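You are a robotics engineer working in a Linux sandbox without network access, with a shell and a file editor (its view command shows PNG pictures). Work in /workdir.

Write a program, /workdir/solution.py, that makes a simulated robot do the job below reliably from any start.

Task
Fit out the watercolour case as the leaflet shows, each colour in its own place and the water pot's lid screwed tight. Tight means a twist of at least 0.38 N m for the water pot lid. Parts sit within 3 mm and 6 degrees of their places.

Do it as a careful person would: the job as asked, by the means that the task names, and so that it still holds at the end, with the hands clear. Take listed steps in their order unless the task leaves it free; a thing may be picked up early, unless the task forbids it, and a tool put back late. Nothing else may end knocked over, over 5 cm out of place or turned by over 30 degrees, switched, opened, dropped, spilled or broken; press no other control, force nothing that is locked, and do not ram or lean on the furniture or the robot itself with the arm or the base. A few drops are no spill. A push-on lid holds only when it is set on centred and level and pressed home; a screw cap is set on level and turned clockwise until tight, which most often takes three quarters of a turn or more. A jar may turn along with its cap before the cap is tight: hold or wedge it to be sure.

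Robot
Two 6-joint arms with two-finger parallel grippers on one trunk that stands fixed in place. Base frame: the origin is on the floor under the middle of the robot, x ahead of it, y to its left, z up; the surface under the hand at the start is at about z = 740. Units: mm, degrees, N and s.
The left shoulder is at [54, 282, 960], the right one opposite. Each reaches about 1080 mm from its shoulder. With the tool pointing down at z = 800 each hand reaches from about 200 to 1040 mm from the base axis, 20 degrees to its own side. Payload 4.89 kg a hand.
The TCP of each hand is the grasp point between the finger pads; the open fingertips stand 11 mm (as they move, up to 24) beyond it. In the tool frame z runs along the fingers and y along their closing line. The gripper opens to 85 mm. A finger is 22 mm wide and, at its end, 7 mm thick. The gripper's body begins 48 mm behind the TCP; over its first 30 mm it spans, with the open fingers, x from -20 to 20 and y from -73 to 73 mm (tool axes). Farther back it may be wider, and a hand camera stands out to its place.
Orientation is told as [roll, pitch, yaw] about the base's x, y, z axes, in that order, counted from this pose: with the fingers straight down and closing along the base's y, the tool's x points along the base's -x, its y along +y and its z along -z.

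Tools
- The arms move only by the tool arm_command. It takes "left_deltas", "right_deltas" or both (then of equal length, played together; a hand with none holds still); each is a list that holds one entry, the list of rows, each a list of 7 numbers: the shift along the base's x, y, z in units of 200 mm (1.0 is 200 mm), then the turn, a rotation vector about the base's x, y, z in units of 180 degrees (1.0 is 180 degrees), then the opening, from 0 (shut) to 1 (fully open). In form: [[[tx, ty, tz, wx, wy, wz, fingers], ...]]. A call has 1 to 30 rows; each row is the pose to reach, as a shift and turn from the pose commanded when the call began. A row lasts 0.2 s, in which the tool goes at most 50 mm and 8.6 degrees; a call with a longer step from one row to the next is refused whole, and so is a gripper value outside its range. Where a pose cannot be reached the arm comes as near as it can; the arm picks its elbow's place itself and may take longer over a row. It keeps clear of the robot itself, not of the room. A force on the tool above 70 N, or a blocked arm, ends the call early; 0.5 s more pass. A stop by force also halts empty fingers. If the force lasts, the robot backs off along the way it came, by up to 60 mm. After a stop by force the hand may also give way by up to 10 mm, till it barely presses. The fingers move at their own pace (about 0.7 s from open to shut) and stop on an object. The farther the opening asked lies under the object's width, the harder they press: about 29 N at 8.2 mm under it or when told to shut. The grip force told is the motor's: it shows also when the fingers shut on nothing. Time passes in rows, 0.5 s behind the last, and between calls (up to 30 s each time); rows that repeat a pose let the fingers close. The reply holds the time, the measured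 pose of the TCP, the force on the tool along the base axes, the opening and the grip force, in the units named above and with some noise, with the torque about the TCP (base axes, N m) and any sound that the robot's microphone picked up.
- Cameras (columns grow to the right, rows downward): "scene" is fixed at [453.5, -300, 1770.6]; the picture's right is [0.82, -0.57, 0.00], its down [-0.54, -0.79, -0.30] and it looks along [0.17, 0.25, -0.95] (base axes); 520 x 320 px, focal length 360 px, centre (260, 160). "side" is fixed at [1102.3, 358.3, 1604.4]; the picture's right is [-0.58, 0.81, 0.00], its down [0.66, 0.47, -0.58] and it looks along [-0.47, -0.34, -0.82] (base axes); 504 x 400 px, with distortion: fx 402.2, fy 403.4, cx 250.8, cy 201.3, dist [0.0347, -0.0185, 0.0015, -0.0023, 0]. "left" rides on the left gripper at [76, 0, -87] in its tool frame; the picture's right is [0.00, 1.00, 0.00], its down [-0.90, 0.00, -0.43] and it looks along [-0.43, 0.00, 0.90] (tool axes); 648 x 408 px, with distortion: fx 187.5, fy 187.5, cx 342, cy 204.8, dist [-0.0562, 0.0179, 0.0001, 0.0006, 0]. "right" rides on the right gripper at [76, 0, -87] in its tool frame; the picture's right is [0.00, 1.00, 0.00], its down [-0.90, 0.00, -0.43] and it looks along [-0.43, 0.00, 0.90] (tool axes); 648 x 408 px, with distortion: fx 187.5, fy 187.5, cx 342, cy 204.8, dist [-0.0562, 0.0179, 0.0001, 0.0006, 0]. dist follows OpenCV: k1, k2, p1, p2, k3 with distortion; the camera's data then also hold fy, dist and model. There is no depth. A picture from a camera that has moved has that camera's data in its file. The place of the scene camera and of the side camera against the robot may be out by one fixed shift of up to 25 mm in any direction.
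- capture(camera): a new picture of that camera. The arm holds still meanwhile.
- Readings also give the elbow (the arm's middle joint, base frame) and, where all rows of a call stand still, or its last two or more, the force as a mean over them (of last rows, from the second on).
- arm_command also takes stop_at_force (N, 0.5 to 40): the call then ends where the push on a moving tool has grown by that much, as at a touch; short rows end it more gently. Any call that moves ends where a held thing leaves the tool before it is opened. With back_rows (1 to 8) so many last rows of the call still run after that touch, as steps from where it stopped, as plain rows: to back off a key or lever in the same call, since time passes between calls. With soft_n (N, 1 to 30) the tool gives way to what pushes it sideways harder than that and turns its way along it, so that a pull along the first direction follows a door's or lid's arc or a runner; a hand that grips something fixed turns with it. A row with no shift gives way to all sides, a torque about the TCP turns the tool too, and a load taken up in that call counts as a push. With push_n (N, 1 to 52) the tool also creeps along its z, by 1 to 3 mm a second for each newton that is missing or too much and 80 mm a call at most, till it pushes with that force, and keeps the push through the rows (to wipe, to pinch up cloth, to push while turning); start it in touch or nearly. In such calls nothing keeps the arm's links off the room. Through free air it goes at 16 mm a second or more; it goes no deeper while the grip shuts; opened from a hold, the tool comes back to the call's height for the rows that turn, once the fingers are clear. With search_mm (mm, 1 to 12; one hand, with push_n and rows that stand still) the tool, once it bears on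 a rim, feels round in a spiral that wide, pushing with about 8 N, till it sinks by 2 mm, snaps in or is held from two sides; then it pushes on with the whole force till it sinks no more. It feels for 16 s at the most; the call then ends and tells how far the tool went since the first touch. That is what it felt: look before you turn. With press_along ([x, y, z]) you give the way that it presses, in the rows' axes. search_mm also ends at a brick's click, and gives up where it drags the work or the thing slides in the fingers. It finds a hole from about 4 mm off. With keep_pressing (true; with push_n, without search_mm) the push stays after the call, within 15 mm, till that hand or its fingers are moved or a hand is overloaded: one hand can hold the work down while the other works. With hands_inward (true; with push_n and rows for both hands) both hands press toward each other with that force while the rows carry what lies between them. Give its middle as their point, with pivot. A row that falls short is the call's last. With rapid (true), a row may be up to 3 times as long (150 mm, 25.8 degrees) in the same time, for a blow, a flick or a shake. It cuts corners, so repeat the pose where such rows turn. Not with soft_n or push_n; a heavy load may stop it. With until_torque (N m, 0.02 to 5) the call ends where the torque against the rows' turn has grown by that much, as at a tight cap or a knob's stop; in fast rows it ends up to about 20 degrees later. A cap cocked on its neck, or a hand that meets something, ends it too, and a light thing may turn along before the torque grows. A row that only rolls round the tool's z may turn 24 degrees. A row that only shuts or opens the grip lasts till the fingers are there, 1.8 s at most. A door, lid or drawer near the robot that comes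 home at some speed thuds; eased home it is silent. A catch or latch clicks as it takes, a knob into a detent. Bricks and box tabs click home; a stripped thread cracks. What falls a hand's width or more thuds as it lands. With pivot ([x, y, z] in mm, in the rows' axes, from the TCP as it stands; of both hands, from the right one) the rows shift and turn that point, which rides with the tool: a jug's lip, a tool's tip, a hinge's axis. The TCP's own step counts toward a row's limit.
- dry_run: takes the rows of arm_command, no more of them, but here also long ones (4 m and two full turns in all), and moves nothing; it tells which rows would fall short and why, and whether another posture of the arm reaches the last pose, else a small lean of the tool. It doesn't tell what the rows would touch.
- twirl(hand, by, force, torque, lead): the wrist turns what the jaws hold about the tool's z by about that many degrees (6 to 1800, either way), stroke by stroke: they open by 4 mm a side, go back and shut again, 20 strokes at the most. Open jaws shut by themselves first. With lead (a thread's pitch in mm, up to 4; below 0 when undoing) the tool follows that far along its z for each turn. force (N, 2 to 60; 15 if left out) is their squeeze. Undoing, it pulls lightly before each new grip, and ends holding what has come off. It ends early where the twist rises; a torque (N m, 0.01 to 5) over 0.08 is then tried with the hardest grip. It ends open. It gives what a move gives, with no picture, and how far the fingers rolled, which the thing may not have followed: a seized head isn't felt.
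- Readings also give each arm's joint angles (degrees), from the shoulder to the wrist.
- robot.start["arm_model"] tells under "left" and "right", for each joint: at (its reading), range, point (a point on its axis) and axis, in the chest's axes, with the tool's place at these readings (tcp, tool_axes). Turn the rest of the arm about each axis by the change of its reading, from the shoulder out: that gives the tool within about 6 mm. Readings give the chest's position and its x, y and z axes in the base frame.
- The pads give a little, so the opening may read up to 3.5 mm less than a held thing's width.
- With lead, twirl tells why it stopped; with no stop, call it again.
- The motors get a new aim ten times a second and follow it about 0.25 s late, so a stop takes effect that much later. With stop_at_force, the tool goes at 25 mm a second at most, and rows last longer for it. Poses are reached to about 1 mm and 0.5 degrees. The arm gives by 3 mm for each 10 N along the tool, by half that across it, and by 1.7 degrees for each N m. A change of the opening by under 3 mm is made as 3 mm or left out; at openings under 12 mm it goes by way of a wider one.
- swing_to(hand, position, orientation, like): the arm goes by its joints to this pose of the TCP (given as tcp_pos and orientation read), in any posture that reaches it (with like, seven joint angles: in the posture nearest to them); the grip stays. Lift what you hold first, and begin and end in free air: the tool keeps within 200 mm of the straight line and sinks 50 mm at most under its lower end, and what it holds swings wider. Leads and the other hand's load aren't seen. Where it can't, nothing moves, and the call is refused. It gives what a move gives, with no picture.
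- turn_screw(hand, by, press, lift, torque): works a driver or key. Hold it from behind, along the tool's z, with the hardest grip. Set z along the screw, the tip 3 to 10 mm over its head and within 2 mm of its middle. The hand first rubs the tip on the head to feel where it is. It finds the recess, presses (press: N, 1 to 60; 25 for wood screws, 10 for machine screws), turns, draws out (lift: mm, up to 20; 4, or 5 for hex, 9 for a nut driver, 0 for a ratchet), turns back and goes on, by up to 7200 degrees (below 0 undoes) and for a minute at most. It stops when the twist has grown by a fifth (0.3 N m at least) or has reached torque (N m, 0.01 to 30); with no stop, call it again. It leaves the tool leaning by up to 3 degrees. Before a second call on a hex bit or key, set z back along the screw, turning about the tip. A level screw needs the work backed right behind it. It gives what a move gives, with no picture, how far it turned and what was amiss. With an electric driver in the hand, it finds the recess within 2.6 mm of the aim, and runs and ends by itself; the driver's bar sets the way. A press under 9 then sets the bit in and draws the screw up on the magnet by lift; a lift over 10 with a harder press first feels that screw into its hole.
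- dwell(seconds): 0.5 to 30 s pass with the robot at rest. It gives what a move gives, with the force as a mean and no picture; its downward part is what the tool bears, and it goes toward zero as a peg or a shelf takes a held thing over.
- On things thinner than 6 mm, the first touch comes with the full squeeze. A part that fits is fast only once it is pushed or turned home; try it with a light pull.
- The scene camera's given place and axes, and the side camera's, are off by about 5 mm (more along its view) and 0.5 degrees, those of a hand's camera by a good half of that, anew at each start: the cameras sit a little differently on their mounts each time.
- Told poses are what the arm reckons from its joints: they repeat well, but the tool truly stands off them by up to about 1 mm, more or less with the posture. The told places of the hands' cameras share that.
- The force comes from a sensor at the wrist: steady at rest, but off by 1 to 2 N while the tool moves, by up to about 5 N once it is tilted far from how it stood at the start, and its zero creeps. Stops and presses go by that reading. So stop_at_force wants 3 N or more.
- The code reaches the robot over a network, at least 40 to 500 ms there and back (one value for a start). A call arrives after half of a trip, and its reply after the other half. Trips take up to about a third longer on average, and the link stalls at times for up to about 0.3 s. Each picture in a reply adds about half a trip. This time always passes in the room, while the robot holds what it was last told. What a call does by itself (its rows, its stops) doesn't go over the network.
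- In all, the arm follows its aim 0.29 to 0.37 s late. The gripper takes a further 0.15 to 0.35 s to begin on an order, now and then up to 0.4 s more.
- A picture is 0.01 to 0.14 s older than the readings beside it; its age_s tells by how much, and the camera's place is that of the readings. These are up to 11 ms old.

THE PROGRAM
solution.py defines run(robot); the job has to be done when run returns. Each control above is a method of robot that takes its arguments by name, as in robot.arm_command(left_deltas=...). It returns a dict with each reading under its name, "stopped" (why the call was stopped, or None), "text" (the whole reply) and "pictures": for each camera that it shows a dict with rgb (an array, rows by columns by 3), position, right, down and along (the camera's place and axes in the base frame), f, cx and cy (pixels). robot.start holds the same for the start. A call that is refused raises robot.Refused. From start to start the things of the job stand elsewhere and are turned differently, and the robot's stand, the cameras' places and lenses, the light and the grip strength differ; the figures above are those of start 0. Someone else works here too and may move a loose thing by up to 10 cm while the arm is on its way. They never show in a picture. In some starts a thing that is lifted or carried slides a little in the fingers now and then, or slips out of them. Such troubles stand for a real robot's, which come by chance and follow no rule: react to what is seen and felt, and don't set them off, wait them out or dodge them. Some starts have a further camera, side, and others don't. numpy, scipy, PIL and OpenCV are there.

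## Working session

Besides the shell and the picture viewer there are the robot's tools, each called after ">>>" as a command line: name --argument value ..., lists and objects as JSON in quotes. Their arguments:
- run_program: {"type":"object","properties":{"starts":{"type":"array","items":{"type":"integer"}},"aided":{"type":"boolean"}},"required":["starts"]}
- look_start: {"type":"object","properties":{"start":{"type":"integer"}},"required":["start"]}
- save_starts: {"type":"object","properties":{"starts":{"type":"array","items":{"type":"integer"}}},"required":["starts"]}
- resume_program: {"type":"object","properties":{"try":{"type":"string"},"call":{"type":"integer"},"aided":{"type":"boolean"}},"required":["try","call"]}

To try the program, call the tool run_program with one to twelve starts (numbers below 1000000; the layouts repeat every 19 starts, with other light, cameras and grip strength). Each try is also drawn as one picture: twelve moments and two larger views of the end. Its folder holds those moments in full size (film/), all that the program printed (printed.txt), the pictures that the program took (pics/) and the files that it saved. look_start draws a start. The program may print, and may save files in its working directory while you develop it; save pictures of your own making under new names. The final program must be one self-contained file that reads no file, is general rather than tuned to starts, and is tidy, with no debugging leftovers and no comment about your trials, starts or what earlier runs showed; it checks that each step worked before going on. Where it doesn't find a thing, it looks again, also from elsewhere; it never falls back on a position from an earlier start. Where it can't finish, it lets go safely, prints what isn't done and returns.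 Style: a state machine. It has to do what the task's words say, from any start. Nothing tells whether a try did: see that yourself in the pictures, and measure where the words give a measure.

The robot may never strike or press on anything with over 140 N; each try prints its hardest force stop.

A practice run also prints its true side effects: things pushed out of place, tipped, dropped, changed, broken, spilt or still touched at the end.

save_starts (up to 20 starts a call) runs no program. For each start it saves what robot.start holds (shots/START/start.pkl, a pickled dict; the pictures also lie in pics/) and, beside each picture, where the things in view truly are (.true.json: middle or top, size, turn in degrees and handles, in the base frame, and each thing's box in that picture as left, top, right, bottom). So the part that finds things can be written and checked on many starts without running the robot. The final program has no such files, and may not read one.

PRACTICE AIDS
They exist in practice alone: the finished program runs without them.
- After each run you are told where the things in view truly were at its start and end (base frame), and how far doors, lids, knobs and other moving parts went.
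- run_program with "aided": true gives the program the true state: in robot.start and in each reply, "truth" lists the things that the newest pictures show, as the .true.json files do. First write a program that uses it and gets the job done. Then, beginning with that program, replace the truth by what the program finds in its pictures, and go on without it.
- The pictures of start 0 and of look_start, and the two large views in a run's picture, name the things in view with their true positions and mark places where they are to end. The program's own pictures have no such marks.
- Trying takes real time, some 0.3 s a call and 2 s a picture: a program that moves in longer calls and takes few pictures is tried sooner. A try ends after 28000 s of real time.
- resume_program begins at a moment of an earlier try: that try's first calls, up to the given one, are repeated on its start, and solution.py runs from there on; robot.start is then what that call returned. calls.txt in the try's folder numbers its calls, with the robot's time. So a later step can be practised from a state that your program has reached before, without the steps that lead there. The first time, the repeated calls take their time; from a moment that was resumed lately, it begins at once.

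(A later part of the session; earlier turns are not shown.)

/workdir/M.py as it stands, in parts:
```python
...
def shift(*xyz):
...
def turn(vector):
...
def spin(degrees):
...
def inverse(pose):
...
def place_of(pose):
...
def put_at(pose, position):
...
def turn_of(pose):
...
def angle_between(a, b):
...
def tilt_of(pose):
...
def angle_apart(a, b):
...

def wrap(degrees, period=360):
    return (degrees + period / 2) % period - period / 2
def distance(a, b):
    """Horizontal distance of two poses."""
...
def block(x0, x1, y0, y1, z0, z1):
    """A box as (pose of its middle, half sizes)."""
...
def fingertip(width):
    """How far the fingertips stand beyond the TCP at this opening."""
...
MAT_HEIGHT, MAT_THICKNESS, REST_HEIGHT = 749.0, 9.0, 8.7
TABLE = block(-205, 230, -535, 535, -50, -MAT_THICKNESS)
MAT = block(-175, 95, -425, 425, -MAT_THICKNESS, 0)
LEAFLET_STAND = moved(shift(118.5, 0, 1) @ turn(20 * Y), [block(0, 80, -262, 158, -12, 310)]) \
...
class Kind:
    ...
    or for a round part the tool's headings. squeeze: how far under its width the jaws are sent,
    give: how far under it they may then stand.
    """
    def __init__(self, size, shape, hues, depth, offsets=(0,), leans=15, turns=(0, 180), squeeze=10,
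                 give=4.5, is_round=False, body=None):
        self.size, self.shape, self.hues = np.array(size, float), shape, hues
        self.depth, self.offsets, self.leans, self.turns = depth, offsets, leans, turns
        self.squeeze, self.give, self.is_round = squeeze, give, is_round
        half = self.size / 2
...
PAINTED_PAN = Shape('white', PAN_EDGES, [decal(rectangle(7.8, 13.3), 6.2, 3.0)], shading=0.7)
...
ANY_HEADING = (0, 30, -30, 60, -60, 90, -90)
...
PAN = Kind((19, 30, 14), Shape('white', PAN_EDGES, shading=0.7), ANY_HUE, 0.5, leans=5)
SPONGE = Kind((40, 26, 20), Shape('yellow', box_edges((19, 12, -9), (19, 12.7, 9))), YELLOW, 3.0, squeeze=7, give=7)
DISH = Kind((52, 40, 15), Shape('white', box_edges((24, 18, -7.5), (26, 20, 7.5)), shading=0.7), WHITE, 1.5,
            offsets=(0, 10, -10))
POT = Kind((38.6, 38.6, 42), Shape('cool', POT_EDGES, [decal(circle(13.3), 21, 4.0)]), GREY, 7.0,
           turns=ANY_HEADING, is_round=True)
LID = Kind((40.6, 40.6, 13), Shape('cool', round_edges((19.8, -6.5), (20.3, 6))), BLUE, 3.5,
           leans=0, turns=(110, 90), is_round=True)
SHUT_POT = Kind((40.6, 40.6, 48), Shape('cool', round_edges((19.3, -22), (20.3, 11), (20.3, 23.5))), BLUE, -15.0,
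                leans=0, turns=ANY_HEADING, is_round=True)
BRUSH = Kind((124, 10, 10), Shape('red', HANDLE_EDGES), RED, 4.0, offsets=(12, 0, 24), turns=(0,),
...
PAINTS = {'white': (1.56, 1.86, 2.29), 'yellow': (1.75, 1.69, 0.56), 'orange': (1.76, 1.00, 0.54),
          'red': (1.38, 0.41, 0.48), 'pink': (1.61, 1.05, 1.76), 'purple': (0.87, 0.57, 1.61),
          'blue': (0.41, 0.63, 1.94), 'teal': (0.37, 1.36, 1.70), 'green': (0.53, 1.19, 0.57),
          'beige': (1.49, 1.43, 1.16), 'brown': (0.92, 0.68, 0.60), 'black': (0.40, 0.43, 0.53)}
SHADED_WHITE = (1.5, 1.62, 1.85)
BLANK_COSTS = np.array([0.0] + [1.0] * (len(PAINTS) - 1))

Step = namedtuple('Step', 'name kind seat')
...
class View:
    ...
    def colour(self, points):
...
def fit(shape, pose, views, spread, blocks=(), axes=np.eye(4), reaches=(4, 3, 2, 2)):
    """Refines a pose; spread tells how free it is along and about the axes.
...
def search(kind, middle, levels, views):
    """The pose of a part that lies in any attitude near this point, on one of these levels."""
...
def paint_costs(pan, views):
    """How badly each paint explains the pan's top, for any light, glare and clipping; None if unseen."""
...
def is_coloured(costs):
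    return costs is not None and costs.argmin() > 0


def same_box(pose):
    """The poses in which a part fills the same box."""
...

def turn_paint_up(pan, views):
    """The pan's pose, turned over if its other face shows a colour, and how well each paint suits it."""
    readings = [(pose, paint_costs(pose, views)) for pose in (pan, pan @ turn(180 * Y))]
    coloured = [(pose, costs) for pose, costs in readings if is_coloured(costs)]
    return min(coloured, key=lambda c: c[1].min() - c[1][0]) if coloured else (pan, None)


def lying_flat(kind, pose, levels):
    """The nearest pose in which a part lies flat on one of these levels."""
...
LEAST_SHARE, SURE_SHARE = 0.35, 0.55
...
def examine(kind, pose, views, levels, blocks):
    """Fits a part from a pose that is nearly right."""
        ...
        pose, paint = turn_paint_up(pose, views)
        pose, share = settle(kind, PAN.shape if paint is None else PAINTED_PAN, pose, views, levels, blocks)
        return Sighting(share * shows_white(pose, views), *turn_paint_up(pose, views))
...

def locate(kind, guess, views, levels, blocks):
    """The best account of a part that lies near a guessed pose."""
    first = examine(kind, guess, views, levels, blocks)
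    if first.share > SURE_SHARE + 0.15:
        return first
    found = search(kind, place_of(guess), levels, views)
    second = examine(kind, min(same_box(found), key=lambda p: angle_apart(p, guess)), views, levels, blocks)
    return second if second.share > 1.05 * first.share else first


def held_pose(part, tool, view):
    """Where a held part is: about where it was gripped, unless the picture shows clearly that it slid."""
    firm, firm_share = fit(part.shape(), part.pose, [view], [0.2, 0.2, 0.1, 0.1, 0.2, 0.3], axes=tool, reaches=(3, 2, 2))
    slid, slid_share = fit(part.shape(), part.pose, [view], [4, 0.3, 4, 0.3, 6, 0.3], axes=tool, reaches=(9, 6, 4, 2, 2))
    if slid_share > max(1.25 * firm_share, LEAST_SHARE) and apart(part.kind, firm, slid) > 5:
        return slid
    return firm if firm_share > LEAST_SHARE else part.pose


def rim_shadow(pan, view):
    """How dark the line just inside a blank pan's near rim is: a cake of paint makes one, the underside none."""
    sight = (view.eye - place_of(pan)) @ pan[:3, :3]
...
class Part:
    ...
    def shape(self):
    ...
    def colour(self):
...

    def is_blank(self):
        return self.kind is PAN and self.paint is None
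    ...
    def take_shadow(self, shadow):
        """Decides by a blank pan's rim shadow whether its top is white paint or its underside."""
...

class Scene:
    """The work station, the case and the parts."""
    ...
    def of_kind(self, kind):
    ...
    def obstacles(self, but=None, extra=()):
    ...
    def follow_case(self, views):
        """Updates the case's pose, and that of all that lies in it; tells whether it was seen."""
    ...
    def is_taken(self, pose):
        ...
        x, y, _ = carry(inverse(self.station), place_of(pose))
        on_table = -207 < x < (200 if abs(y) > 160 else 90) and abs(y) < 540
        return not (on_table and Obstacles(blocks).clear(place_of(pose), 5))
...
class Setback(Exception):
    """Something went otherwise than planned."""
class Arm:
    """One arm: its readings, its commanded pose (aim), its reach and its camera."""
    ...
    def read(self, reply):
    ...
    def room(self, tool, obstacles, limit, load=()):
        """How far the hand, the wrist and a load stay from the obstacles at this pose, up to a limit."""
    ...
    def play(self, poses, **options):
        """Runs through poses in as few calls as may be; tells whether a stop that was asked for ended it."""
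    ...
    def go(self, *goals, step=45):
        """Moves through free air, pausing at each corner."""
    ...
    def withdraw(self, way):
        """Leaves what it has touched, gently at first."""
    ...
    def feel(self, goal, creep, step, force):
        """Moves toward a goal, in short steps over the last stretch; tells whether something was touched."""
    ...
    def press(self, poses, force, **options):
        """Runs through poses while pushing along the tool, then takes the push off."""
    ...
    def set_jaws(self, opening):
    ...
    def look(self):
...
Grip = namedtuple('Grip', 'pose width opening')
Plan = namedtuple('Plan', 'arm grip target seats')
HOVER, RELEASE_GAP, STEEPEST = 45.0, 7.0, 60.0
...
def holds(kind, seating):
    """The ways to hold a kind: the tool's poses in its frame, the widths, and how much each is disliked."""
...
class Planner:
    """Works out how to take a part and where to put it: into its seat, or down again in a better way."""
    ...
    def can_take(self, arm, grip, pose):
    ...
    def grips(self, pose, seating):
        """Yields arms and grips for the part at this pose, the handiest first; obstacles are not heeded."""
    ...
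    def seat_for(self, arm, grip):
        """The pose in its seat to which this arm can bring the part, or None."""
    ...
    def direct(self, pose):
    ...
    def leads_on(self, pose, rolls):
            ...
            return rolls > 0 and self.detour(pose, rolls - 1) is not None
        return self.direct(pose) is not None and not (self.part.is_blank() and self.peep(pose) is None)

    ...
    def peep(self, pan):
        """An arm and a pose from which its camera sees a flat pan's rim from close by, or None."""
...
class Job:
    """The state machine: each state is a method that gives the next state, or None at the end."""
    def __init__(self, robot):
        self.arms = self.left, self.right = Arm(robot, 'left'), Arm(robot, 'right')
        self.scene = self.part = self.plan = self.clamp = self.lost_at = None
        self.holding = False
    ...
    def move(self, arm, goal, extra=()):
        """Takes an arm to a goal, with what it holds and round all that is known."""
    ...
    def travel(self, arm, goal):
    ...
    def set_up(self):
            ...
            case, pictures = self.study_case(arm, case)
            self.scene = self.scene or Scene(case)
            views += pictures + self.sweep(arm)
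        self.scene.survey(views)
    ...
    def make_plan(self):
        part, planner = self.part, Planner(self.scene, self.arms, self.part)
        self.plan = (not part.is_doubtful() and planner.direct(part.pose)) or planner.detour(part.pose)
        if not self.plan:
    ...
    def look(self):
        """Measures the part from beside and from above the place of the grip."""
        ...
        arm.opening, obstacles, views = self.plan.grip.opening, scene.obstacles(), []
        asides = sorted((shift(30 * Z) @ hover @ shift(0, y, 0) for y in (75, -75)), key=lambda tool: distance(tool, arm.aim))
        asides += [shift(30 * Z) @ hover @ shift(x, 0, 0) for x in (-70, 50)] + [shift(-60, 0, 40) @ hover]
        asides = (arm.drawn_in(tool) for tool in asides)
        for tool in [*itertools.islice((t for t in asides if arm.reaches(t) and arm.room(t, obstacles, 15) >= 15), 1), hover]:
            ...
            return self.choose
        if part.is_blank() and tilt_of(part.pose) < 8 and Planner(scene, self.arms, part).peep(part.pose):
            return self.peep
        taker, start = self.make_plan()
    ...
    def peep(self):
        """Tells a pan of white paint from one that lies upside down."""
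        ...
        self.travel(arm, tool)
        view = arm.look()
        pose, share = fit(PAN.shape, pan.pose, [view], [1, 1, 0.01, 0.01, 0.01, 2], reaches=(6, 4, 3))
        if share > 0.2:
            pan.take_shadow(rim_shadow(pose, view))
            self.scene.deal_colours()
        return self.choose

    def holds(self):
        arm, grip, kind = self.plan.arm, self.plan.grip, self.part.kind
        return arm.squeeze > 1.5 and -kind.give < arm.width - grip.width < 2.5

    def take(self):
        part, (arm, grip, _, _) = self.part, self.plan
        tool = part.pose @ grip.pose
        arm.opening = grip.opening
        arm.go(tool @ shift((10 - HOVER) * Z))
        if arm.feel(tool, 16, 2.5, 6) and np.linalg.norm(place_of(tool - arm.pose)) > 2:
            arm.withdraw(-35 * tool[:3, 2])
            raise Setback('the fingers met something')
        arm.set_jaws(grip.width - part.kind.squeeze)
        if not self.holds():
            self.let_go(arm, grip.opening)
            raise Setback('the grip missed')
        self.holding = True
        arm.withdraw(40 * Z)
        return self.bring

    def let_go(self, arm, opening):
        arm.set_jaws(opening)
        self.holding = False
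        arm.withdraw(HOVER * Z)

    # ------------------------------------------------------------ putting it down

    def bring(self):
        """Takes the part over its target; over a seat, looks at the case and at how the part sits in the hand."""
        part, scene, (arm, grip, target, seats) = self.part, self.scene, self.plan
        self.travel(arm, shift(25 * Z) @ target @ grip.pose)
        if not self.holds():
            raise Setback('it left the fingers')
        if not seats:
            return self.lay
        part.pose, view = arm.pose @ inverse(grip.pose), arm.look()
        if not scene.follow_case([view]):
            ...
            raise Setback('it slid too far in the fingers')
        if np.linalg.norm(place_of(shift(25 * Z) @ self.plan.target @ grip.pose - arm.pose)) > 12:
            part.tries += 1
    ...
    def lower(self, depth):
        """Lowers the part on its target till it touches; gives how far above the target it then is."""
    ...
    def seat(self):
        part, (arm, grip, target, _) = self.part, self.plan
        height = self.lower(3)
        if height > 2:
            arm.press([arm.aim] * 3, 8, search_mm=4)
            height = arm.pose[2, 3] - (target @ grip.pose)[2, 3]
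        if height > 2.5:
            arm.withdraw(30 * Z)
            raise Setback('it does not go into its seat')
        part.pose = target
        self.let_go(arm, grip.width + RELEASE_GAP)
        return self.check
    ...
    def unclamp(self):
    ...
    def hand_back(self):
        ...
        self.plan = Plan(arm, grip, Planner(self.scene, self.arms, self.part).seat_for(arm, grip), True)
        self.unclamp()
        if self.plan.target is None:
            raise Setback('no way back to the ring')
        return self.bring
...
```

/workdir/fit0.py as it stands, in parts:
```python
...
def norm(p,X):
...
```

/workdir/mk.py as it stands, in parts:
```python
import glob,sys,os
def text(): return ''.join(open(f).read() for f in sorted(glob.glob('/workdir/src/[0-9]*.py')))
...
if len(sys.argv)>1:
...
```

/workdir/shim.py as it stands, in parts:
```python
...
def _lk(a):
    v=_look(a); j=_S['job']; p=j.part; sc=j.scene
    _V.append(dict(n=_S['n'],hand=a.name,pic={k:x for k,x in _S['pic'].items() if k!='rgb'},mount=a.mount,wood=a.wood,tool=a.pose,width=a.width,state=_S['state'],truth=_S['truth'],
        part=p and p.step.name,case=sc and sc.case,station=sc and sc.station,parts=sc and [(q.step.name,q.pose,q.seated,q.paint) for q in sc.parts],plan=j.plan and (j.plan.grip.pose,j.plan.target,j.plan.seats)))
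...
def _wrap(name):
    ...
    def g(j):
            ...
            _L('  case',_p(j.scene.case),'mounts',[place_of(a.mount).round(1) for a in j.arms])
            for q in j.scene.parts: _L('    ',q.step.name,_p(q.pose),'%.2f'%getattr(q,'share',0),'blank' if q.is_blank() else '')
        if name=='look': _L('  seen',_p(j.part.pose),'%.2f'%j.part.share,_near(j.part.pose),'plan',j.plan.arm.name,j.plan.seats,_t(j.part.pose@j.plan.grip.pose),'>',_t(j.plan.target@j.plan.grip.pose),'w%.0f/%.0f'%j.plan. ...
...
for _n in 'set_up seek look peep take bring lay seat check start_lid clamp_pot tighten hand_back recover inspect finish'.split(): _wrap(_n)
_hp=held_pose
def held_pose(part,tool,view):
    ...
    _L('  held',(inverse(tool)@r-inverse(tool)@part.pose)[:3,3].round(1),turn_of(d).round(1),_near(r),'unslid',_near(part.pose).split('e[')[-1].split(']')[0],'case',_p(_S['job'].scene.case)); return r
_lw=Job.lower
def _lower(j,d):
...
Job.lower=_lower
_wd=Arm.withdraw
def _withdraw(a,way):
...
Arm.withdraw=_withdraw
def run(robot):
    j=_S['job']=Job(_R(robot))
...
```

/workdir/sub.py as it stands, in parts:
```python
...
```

```bash
cd /workdir && export OMP_NUM_THREADS=1 && python - <<'E'
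from sub import *
sub(3,"TABLE = block(-205, 230,","TABLE = block(-202, 230,")
sub(3,"MAT = block(-175, 95, -425, 425,","MAT = block(-174, 105, -431, 431,")
sub(3,"BLANK_COSTS = np.array([0.0] + [1.0] * (len(PAINTS) - 1))\n","PALE = [list(PAINTS).index(colour) for colour in ('white', 'beige')]\nBLANK_COSTS = np.array([0.0] + [1.0] * (len(PAINTS) - 1))\n")
between(3,"    give: how far under it they may then stand.","        self.size, self.shape",'''    give: how far under it they may then stand. rim: from what height over its seat on it is caught.
    """

    def __init__(self, size, shape, hues, depth, offsets=(0,), leans=15, turns=(0, 180), squeeze=10,
                 give=4.5, rim=2.5, is_round=False, body=None):
''')
sub(3,"self.squeeze, self.give, self.is_round = squeeze, give, is_round","self.squeeze, self.give, self.rim, self.is_round = squeeze, give, rim, is_round")
sub(3,"YELLOW, 3.0, squeeze=7, give=7)","YELLOW, 3.0, give=9.5)")
sub(3,"           turns=ANY_HEADING, is_round=True)\nLID","           turns=ANY_HEADING, rim=4.5, is_round=True)\nLID")
sub(3,"leans=0, turns=ANY_HEADING, is_round=True)","leans=0, turns=ANY_HEADING, rim=5, is_round=True)")
sub(5,'''    return costs is not None and costs.argmin() > 0
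''','''    """Whether a reading shows a paint that can't be taken for the pan's own white."""
    return costs is not None and costs.argmin() not in PALE
''')
between(5,"def turn_paint_up(","def lying_flat",'''def turn_paint_up(pan, views):
    """The pan's pose, turned over if its other face shows a colour, and how well each paint suits its top."""
    readings = [(pose, paint_costs(pose, views)) for pose in (pan, pan @ turn(180 * Y))]
    coloured = [(pose, costs) for pose, costs in readings if is_coloured(costs)]
    return min(coloured, key=lambda c: c[1].min() - c[1][0]) if coloured else readings[0]


''')
sub(5,"PAN.shape if paint is None else PAINTED_PAN","PAINTED_PAN if is_coloured(paint) else PAN.shape")
between(5,"def locate(","def rim_shadow",'''def locate(kind, guess, views, levels, blocks):
    """The best account of a part that lies near a guessed pose; only pans are apt to lie tumbled."""
    first = examine(kind, guess, views, levels, blocks)
    if first.share > SURE_SHARE + 0.15:
        return first
    found = same_box(search(kind, place_of(guess), levels, views))
    second = examine(kind, min(found, key=(lambda p: angle_apart(p, guess)) if kind is PAN else tilt_of),
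                     views, levels, blocks)
    doubt = 1.3 if kind is not PAN and tilt_of(second.pose) > tilt_of(first.pose) + 45 else 1.05
    return second if second.share > doubt * first.share else first


def seat_in_hand(shape, pose, tool, view):
    """How far along the finger pads a held part shows from where it was gripped; None if it doesn't show."""
    fits = [fit(shape, shift(along * tool[:3, 0]) @ pose, [view], [3, 0.3, 0.01, 0.01, 0.01, 0.3], axes=tool,
                reaches=(4, 3, 2)) + (along,) for along in (0, -5, 5, -10, 10)]
    seen, share, _ = max(fits, key=lambda result: result[1] * (1.4 if result[2] == 0 else 1))
    return place_of(seen - pose) @ tool[:3, 0] if share > LEAST_SHARE else None


''')
between(6,"    def is_blank(self):","class Scene:",'''    def is_pale(self):
        return self.kind is PAN and not is_coloured(self.paint)

    def shows_cake(self):
        """Whether a close look found the rim shadow of a cake of paint on this pan's top."""
        top, bottom = self.shadows
        return top is not None and (top > 0.07 or bottom is not None and top >= bottom)

    def is_doubtful(self):
        """Whether this is a pan that has yet to show its paint from above."""
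        return self.kind is PAN and (self.paint is None or self.is_pale() and not self.shows_cake())

    def is_miscast(self):
        """Whether this is a pan that was dealt a colour which suits it badly."""
        return self.kind is PAN and not self.is_doubtful() and self.paint[self.colour()] > self.paint.min() + 1

    def take(self, sighting):
        self.share = sighting.share
        if self.pose is not None and self.pose[:3, 2] @ sighting.pose[:3, 2] < 0:
            self.turn_over()
        paint = sighting.paint if tilt_of(sighting.pose) < 45 else None
        self.paint = paint if paint is None or self.paint is None else (self.paint + 2 * paint) / 3
        self.pose = sighting.pose

    def turn_over(self):
        self.pose, self.paint, self.shadows = self.pose @ turn(180 * Y), None, self.shadows[::-1]


''')
sub(6,"on_table = -207 < x < (200 if abs(y) > 160 else 90)","on_table = -204 < x < (200 if abs(y) > 160 else 110)")
sub(8,"self.part.is_blank() and self.peep(pose) is None","self.part.is_doubtful() and self.peep(pose) is None")
sub(8,"(not part.is_doubtful() and planner.direct(part.pose))","") if False else None
sub(9,"""        if part.is_blank() and tilt_of(part.pose) < 8 and Planner(scene, self.arms, part).peep(part.pose):
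""","""        if part.is_doubtful() and tilt_of(part.pose) < 8 and Planner(scene, self.arms, part).peep(part.pose):
""")
sub(9,"""            pan.take_shadow(rim_shadow(pose, view))
""","""            pan.shadows[0] = rim_shadow(pose, view)
            if not pan.shows_cake():
                pan.turn_over()
""")
sub(9,"""        asides = sorted((shift(30 * Z) @ hover @ shift(0, y, 0) for y in (75, -75)), key=lambda tool: distance(tool, arm.aim))
        asides += [shift(30 * Z) @ hover @ shift(x, 0, 0) for x in (-70, 50)] + [shift(-60, 0, 40) @ hover]
""","""        asides = [shift(20 * Z) @ hover @ shift(x, y, 0) for x, y in ((-95, 35), (-95, -35), (0, 75), (0, -75), (50, 0))]
        asides.append(shift(-60, 0, 40) @ hover)
""")
between(9,"    def holds(self):","    def let_go(",'''    def holds(self):
        arm, grip, kind = self.plan.arm, self.plan.grip, self.part.kind
        return -kind.give < arm.width - grip.width < 2.5

    def grasp(self, arm, grip):
        tool = self.part.pose @ grip.pose
        arm.opening = grip.opening
        self.move(arm, tool @ shift((10 - HOVER) * Z))
        if arm.feel(tool, 16, 2.5, 6) and np.linalg.norm(place_of(tool - arm.pose)) > 2:
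            arm.withdraw(-35 * tool[:3, 2])
            raise Setback('the fingers met something')
        arm.set_jaws(grip.width - self.part.kind.squeeze)
        if not self.holds():
            self.let_go(arm, grip.opening)
            raise Setback('the grip missed')

    def take(self):
        """Grips the part and lifts it; a round part is first centred by a grip across the one that counts."""
        part, (arm, grip, _, seats) = self.part, self.plan
        if seats and part.kind.is_round and tilt_of(part.pose) < 3:
            planner = Planner(self.scene, self.arms, part)
            crosswise = (grip._replace(pose=spin(yaw) @ grip.pose) for yaw in (90, -90, 75, -75, 60, -60))
            for across in itertools.islice((g for g in crosswise if planner.can_take(arm, g, part.pose)), 1):
                self.grasp(arm, across)
                self.let_go(arm, across.opening)
        self.grasp(arm, grip)
        self.holding = True
        self.gripped_at = self.in_hand(arm.look()) if seats else None
        arm.withdraw(40 * Z)
        return self.bring

    def in_hand(self, view):
        arm, grip, _, _ = self.plan
        return seat_in_hand(self.part.shape(), arm.pose @ inverse(grip.pose), arm.pose, view)

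''')
sub(9,"self.scene = self.part = self.plan = self.clamp = self.lost_at = None","self.scene = self.part = self.plan = self.clamp = self.lost_at = self.gripped_at = None")
between(9,"        part.pose, view = arm.pose @ inverse(grip.pose), arm.look()","        if np.linalg.norm(place_of(shift(25",'''        view = arm.look()
        if not scene.follow_case([view]):
            raise Setback('the case is not where it was')
        held_at = self.in_hand(view)
        if None not in (held_at, self.gripped_at) and abs(held_at - self.gripped_at) > (1 if part.kind is LID else 3.5):
            raise Setback('it slid in the fingers')
        self.plan = Plan(arm, grip, Planner(scene, self.arms, part).seat_for(arm, grip), True)
        if self.plan.target is None:
            raise Setback('its seat is out of reach')
''')
between(9,"        height = self.lower(3)\n        if height > 2:","        part.pose = target\n",'''        height = self.lower(3)
        if height > part.kind.rim:
            arm.press([arm.aim] * 3, 8, search_mm=4)
            height = arm.pose[2, 3] - (target @ grip.pose)[2, 3]
        if height > part.kind.rim:
            arm.withdraw(30 * Z)
            raise Setback('it does not go into its seat')
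''')
sub(9,"""        self.unclamp()
        if self.plan.target is None:""","""        self.unclamp()
        self.gripped_at = None
        if self.plan.target is None:""")
sub(9,"""            self.scene = self.scene or Scene(case)
""","""            self.scene = Scene(midway(self.scene.case, case) if self.scene else case)
""")
sub(2,"def wrap(",'''def midway(a, b):
    return put_at(a @ turn(turn_of(inverse(a) @ b) / 2), place_of(a + b) / 2)


def wrap(''')
s=open('shim.py').read()
a=s.index('_hp=held_pose'); b=s.index('_lw=Job.lower')
s=s[:a]+'''_ih=Job.in_hand
def _in_hand(j,v):
    r=_ih(j,v); T=j.plan.arm.pose@inverse(j.plan.grip.pose)
    if _S['state']=='bring': _L('  held',j.gripped_at and round(j.gripped_at,1),r and round(r,1),_near(T),'case',_p(j.scene.case))
    return r
Job.in_hand=_in_hand
'''+s[b:]
a=s.index('_wd=Arm.withdraw'); b=s.index('def run(robot):'); s=s[:a]+s[b:]
s=s.replace("'blank' if q.is_blank() else ''","'?' if q.is_doubtful() else ''").replace("_V.append(dict(n=","_V.append(dict(note=_S.get('note'),n=")
open('shim.py','w').write(s)
E
grep -n "is_blank\|held_pose\|take_shadow" src/*; grep -h -A1 "take sponge" -A3 runs/013_start*/log.txt | grep ' o19 \| o33 ' | cut -c1-140
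cat > ex1.py <<'E'

# ---- experiment: ground truth by centring, then lid tolerance
def _choose(j):
    sc=j.scene; pans=[p for p in sc.of_kind(PAN) if p.pose is not None and tilt_of(p.pose)<1 and not p.is_doubtful() and abs(p.pose[2,3]-756)<2][:2]+[p for p in sc.of_kind(PAN) if p.pose is not None and p.is_pale() and tilt_of(p.pose)<1][:1]
    for p in pans+[sc.of_kind(k)[0] for k in (SPONGE,DISH,LID,POT)]:
        try:
            if p.pose is None or tilt_of(p.pose)>5: continue
            j.part=p; pl=Planner(sc,j.arms,p); pick=None
            for arm,g in pl.grips(p.pose,False):
                if angle_between(g.pose[:3,2],-Z)>1 or np.abs(g.pose[:2,3]).max()>.1 or not pl.can_take(arm,g,p.pose): continue
                for yaw in(90,-90):
                    w=p.kind.size[0]+p.kind.size[1]-g.width; h=Grip(spin(yaw)@g.pose@shift((fingertip(g.width)-fingertip(w))*Z),w,w+12)
                    if pl.can_take(arm,h,p.pose): pick=arm,g,h
                if pick: break
            if not pick: continue
            arm,g,h=pick; j.travel(arm,p.pose@g.pose@shift(-45*Z)); _S['state']='x'; xy=[]
            for q in (g,h):
                j.plan=Plan(arm,q,p.pose,False); j.grasp(arm,q); xy.append(arm.pose); j.let_go(arm,q.opening)
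            A=np.array([t[:2,1] for t in xy]); c=np.linalg.solve(A,[t[:2,1]@t[:2,3] for t in xy]); _S['note']=(p.step.name,put_at(p.pose,[*c,p.pose[2,3]]))
            ob=sc.obstacles()
            for q in (h,g):
                arm.opening=q.opening
                for x,y,z in((0,0,0),(-95,35,20)):
                    t=shift(z*Z)@p.pose@q.pose@shift(x,y,-45)
                    if arm.reaches(t) and arm.room(t,ob,10)>=10: j.move(arm,t); arm.look()
            _S['note']=None
        except Setback as e: _L('SETBACK',e)
    for p in sc.parts: p.seated=p.kind not in(POT,LID) and (p.pose is not None)
    sc.parts[:]=[p for p in sc.parts if p.pose is not None]
    Job.choose=_ch; return j.choose
_ch=Job.choose; Job.choose=_choose
_fc=Scene.follow_case
def _follow(s,v):
    keep=[(p,p.pose) for p in s.parts if p.kind is not POT]; r=_fc(s,v)
    for p,T in keep: p.pose=T
    return r
Scene.follow_case=_follow
def _lid(j):
    arm,grip,target,_=j.plan; tool=target@grip.pose; _S['state']='x'; out=[]
    for dx,dy,yaw in [(0,0,0),(1,0,0),(-1,0,0),(0,1,0),(0,-1,0),(2,0,0),(-2,0,0),(0,2,0),(0,-2,0)]+[(0,0,y) for y in(45,90,135,180)]:
        t=shift(dx,dy,0)@tool@spin(yaw); arm.go(shift(8*Z)@arm.aim); arm.go(shift(6*Z)@t)
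        arm.feel(shift(-8*Z)@t,14,1,4); h0=arm.pose[2,3]-t[2,3]
        arm.press([arm.aim]*8,8); h1=arm.pose[2,3]-t[2,3]
        _L('PROBE',dx,dy,yaw,'%.1f %.1f'%(h0,h1),place_of(arm.pose-tool)[:2].round(1))
    arm.go(shift(12*Z)@arm.aim); arm.go(shift(6*Z)@tool); arm.feel(shift(-8*Z)@tool,14,1,4); s=arm.aim
    for k in range(14):
        arm.play([arm.aim@spin(7.5),arm.aim@spin(15)],push_n=8); _L('TURN',15*k+15,place_of(arm.pose-tool).round(1))
    return None
Job.start_lid=_lid
E
python mk.py shim.py ex1.py; python -c "import solution"
```

```text
 607.3    #378 r 2  o19 [830.2, -260.5, 780.2] [0.1, 0.3, -0.1] F [0.5, 0.5, -0.1] T [-0.04, 0.08, 0.0] w 21.2 3.5  
 545.9    #327 r 2  o19 [778.5, -209.1, 783.3] [-13.0, -2.9, -2.5] F [1.6, 0.7, 2.4] T [0.09, 0.24, -0.06] w 21.1 5.8  
 531.7    #323 r 2  o33 [878.9, -203.2, 778.8] [-0.2, -19.6, -89.9] F [-0.2, -0.2, 0.4] T [0.02, 0.02, 0.04] w 34.0 2.4  
 560.4    #338 r 2  o33 [855.7, -336.3, 783.5] [2.2, -13.4, 91.0] F [0.2, 0.1, 1.8] T [-0.05, -0.05, 0.0] w 34.0 3.7  
 585.9    #352 r 2  o19 [854.7, -328.3, 781.1] [0.1, 0.3, 0.6] F [-0.2, -0.3, 0.0] T [0.02, -0.03, 0.03] w 18.8 0.0  
 598.4    #361 r 2  o19 [854.6, -329.5, 781.4] [0.1, -0.2, -1.2] F [0.1, 0.1, 0.2] T [-0.01, 0.02, 0.02] w 20.7 4.4  
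 664.6    #405 r 2  o19 [779.9, -211.7, 780.8] [0.2, 0.1, -0.2] F [0.3, 0.0, 1.5] T [-0.01, 0.04, 0.0] w 20.8 5.0  
```

```bash
cd /workdir && ls && wc -l src/* && cat ex1.py && cat shim.py
```

```text
M.py
base.py
cache
cal.pkl
cal0.pkl
cam.py
casegeo.pkl
casegeo.py
casegeo2.pkl
casegeo2.py
col.pkl
collect.py
dev.py
ex1.py
fit0.py
grid.py
lg.sh
lidtest.py
log.txt
mk.py
mos.py
o2.txt
objgeo.py
pics
prof.pkl
ref.pkl
runs
rv.py
s1.py
s10.py
s11.py
s12.py
s13.py
s14.py
s15.py
s16.py
s17.py
s18.py
s19.py
s2.py
s3.py
s4.py
s5.py
s6.py
s7.py
s8.py
s9.py
shim.py
shots
show.py
solution.py
src
st1.pkl
st2.pkl
start0
sub.py
t0.py
t_cal.py
t_pan.py
t_plan.py
t_stat.py
t_survey.py
tr.py
v
   15 src/1_head.py
  191 src/2_geom.py
  210 src/3_shapes.py
  248 src/4_vision.py
  191 src/5_recognise.py
  222 src/6_scene.py
  125 src/7_arm.py
  192 src/8_plan.py
  424 src/9_job.py
 1818 total

# ---- experiment: ground truth by centring, then lid tolerance
def _choose(j):
    sc=j.scene; pans=[p for p in sc.of_kind(PAN) if p.pose is not None and tilt_of(p.pose)<1 and not p.is_doubtful() and abs(p.pose[2,3]-756)<2][:2]+[p for p in sc.of_kind(PAN) if p.pose is not None and p.is_pale() and tilt_of(p.pose)<1][:1]
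    for p in pans+[sc.of_kind(k)[0] for k in (SPONGE,DISH,LID,POT)]:
        try:
            if p.pose is None or tilt_of(p.pose)>5: continue
            j.part=p; pl=Planner(sc,j.arms,p); pick=None
            for arm,g in pl.grips(p.pose,False):
                if angle_between(g.pose[:3,2],-Z)>1 or np.abs(g.pose[:2,3]).max()>.1 or not pl.can_take(arm,g,p.pose): continue
                for yaw in(90,-90):
                    w=p.kind.size[0]+p.kind.size[1]-g.width; h=Grip(spin(yaw)@g.pose@shift((fingertip(g.width)-fingertip(w))*Z),w,w+12)
                    if pl.can_take(arm,h,p.pose): pick=arm,g,h
                if pick: break
            if not pick: continue
            arm,g,h=pick; j.travel(arm,p.pose@g.pose@shift(-45*Z)); _S['state']='x'; xy=[]
            for q in (g,h):
                j.plan=Plan(arm,q,p.pose,False); j.grasp(arm,q); xy.append(arm.pose); j.let_go(arm,q.opening)
            A=np.array([t[:2,1] for t in xy]); c=np.linalg.solve(A,[t[:2,1]@t[:2,3] for t in xy]); _S['note']=(p.step.name,put_at(p.pose,[*c,p.pose[2,3]]))
            ob=sc.obstacles()
            for q in (h,g):
                arm.opening=q.opening
                for x,y,z in((0,0,0),(-95,35,20)):
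                    t=shift(z*Z)@p.pose@q.pose@shift(x,y,-45)
                    if arm.reaches(t) and arm.room(t,ob,10)>=10: j.move(arm,t); arm.look()
            _S['note']=None
        except Setback as e: _L('SETBACK',e)
    for p in sc.parts: p.seated=p.kind not in(POT,LID) and (p.pose is not None)
    sc.parts[:]=[p for p in sc.parts if p.pose is not None]
    Job.choose=_ch; return j.choose
_ch=Job.choose; Job.choose=_choose
_fc=Scene.follow_case
def _follow(s,v):
    keep=[(p,p.pose) for p in s.parts if p.kind is not POT]; r=_fc(s,v)
    for p,T in keep: p.pose=T
    return r
Scene.follow_case=_follow
def _lid(j):
    arm,grip,target,_=j.plan; tool=target@grip.pose; _S['state']='x'; out=[]
    for dx,dy,yaw in [(0,0,0),(1,0,0),(-1,0,0),(0,1,0),(0,-1,0),(2,0,0),(-2,0,0),(0,2,0),(0,-2,0)]+[(0,0,y) for y in(45,90,135,180)]:
        t=shift(dx,dy,0)@tool@spin(yaw); arm.go(shift(8*Z)@arm.aim); arm.go(shift(6*Z)@t)
        arm.feel(shift(-8*Z)@t,14,1,4); h0=arm.pose[2,3]-t[2,3]
        arm.press([arm.aim]*8,8); h1=arm.pose[2,3]-t[2,3]
        _L('PROBE',dx,dy,yaw,'%.1f %.1f'%(h0,h1),place_of(arm.pose-tool)[:2].round(1))
    arm.go(shift(12*Z)@arm.aim); arm.go(shift(6*Z)@tool); arm.feel(shift(-8*Z)@tool,14,1,4); s=arm.aim
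    for k in range(14):
        arm.play([arm.aim@spin(7.5),arm.aim@spin(15)],push_n=8); _L('TURN',15*k+15,place_of(arm.pose-tool).round(1))
    return None
Job.start_lid=_lid


# ======== dev shim
import pickle as _pk, time as _tm, traceback as _tb
_log=open('log.txt','w'); _V=[]; _S={'state':'','t':0,'truth':{},'n':0}
def _L(*a): print('%6.1f'%_S['t'],*a,file=_log,flush=True)
def _p(T): return 'None' if T is None else '(%.1f %.1f %.1f|t%.1f y%.1f)'%(*place_of(T),tilt_of(T),yaw_of(T))
def _t(T): return '(%.1f %.1f %.1f|t%.1f h%.1f)'%(*place_of(T),angle_between(T[:3,2],-Z),heading_of(T))
class _R:
    def __init__(s,r): s.r=r; s.start=r.start; s.Refused=r.Refused
    def arm_command(s,**k):
        h='left' if 'left_deltas' in k else 'right'; r=s.r.arm_command(**k); _S['t']=r['t']; _S['n']+=1; rows=k[h+'_deltas'][0]
        _L('   #%d'%_S['n'],h[0],len(rows),{a:b for a,b in k.items() if 'deltas' not in a} or '','o%.0f'%(rows[-1][6]*85),r[h+'_tcp_pos'],r[h+'_orientation'],'F',r[h+'_force'],'T',r[h+'_wrist_torque'],'w',r[h+'_width'],r[h+'_grasp_force'],r['stopped'] or '',
           ' '.join(l for l in r['text'].split('\n') if any(w in l for w in('sound','search','short','felt','heard','note'))))
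        return r
    def capture(s,**k):
        r=s.r.capture(**k); _S['n']+=1; _S['truth']=r.get('truth'); _S['pic']=r['pictures'][k['camera']]; return r
_look=Arm.look
def _lk(a):
    v=_look(a); j=_S['job']; p=j.part; sc=j.scene
    _V.append(dict(note=_S.get('note'),n=_S['n'],hand=a.name,pic={k:x for k,x in _S['pic'].items() if k!='rgb'},mount=a.mount,wood=a.wood,tool=a.pose,width=a.width,state=_S['state'],truth=_S['truth'],
        part=p and p.step.name,case=sc and sc.case,station=sc and sc.station,parts=sc and [(q.step.name,q.pose,q.seated,q.paint) for q in sc.parts],plan=j.plan and (j.plan.grip.pose,j.plan.target,j.plan.seats)))
    _L('   #%d pic'%_S['n'],a.name); _pk.dump(_V,open('V.pkl','wb')); return v
Arm.look=_lk
def _near(T):
    c=[t for t in (_S['truth'] or []) if 'case' not in t['name']]
    if not c or T is None: return ''
    t=min(c,key=lambda t:np.linalg.norm(t['centre']-place_of(T))); e=place_of(T)-t['centre']
    return 'TRUE %s e%s t%s y%s'%(t['name'],e.round(1),t['tilt'],t['yaw']) if np.linalg.norm(e)<25 else ''
def _wrap(name):
    f=getattr(Job,name)
    def g(j):
        _S['state']=name; _L(name,j.part and j.part.step.name,'cpu%.0f'%_tm.process_time())
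        try: r=f(j)
        except Setback as e: _L('  SETBACK',e); raise
        if name in('set_up','seek'):
            _L('  case',_p(j.scene.case),'mounts',[place_of(a.mount).round(1) for a in j.arms])
            for q in j.scene.parts: _L('    ',q.step.name,_p(q.pose),'%.2f'%getattr(q,'share',0),'?' if q.is_doubtful() else '')
        if name=='look': _L('  seen',_p(j.part.pose),'%.2f'%j.part.share,_near(j.part.pose),'plan',j.plan.arm.name,j.plan.seats,_t(j.part.pose@j.plan.grip.pose),'>',_t(j.plan.target@j.plan.grip.pose),'w%.0f/%.0f'%j.plan.grip[1:])
        if name=='peep': _L('  shadows',j.part.shadows)
        return r
    setattr(Job,name,g)
for _n in 'set_up seek look peep take bring lay seat check start_lid clamp_pot tighten hand_back recover inspect finish'.split(): _wrap(_n)
_ih=Job.in_hand
def _in_hand(j,v):
    r=_ih(j,v); T=j.plan.arm.pose@inverse(j.plan.grip.pose)
    if _S['state']=='bring': _L('  held',j.gripped_at and round(j.gripped_at,1),r and round(r,1),_near(T),'case',_p(j.scene.case))
    return r
Job.in_hand=_in_hand
_lw=Job.lower
def _lower(j,d):
    h=_lw(j,d); _L('  height %.1f'%h); return h
Job.lower=_lower
def run(robot):
    j=_S['job']=Job(_R(robot))
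    try: j.run()
    except Exception: _L(_tb.format_exc()); print(_tb.format_exc()[-600:])
    print('t',_S['t'],'cpu',round(_tm.process_time()))
```

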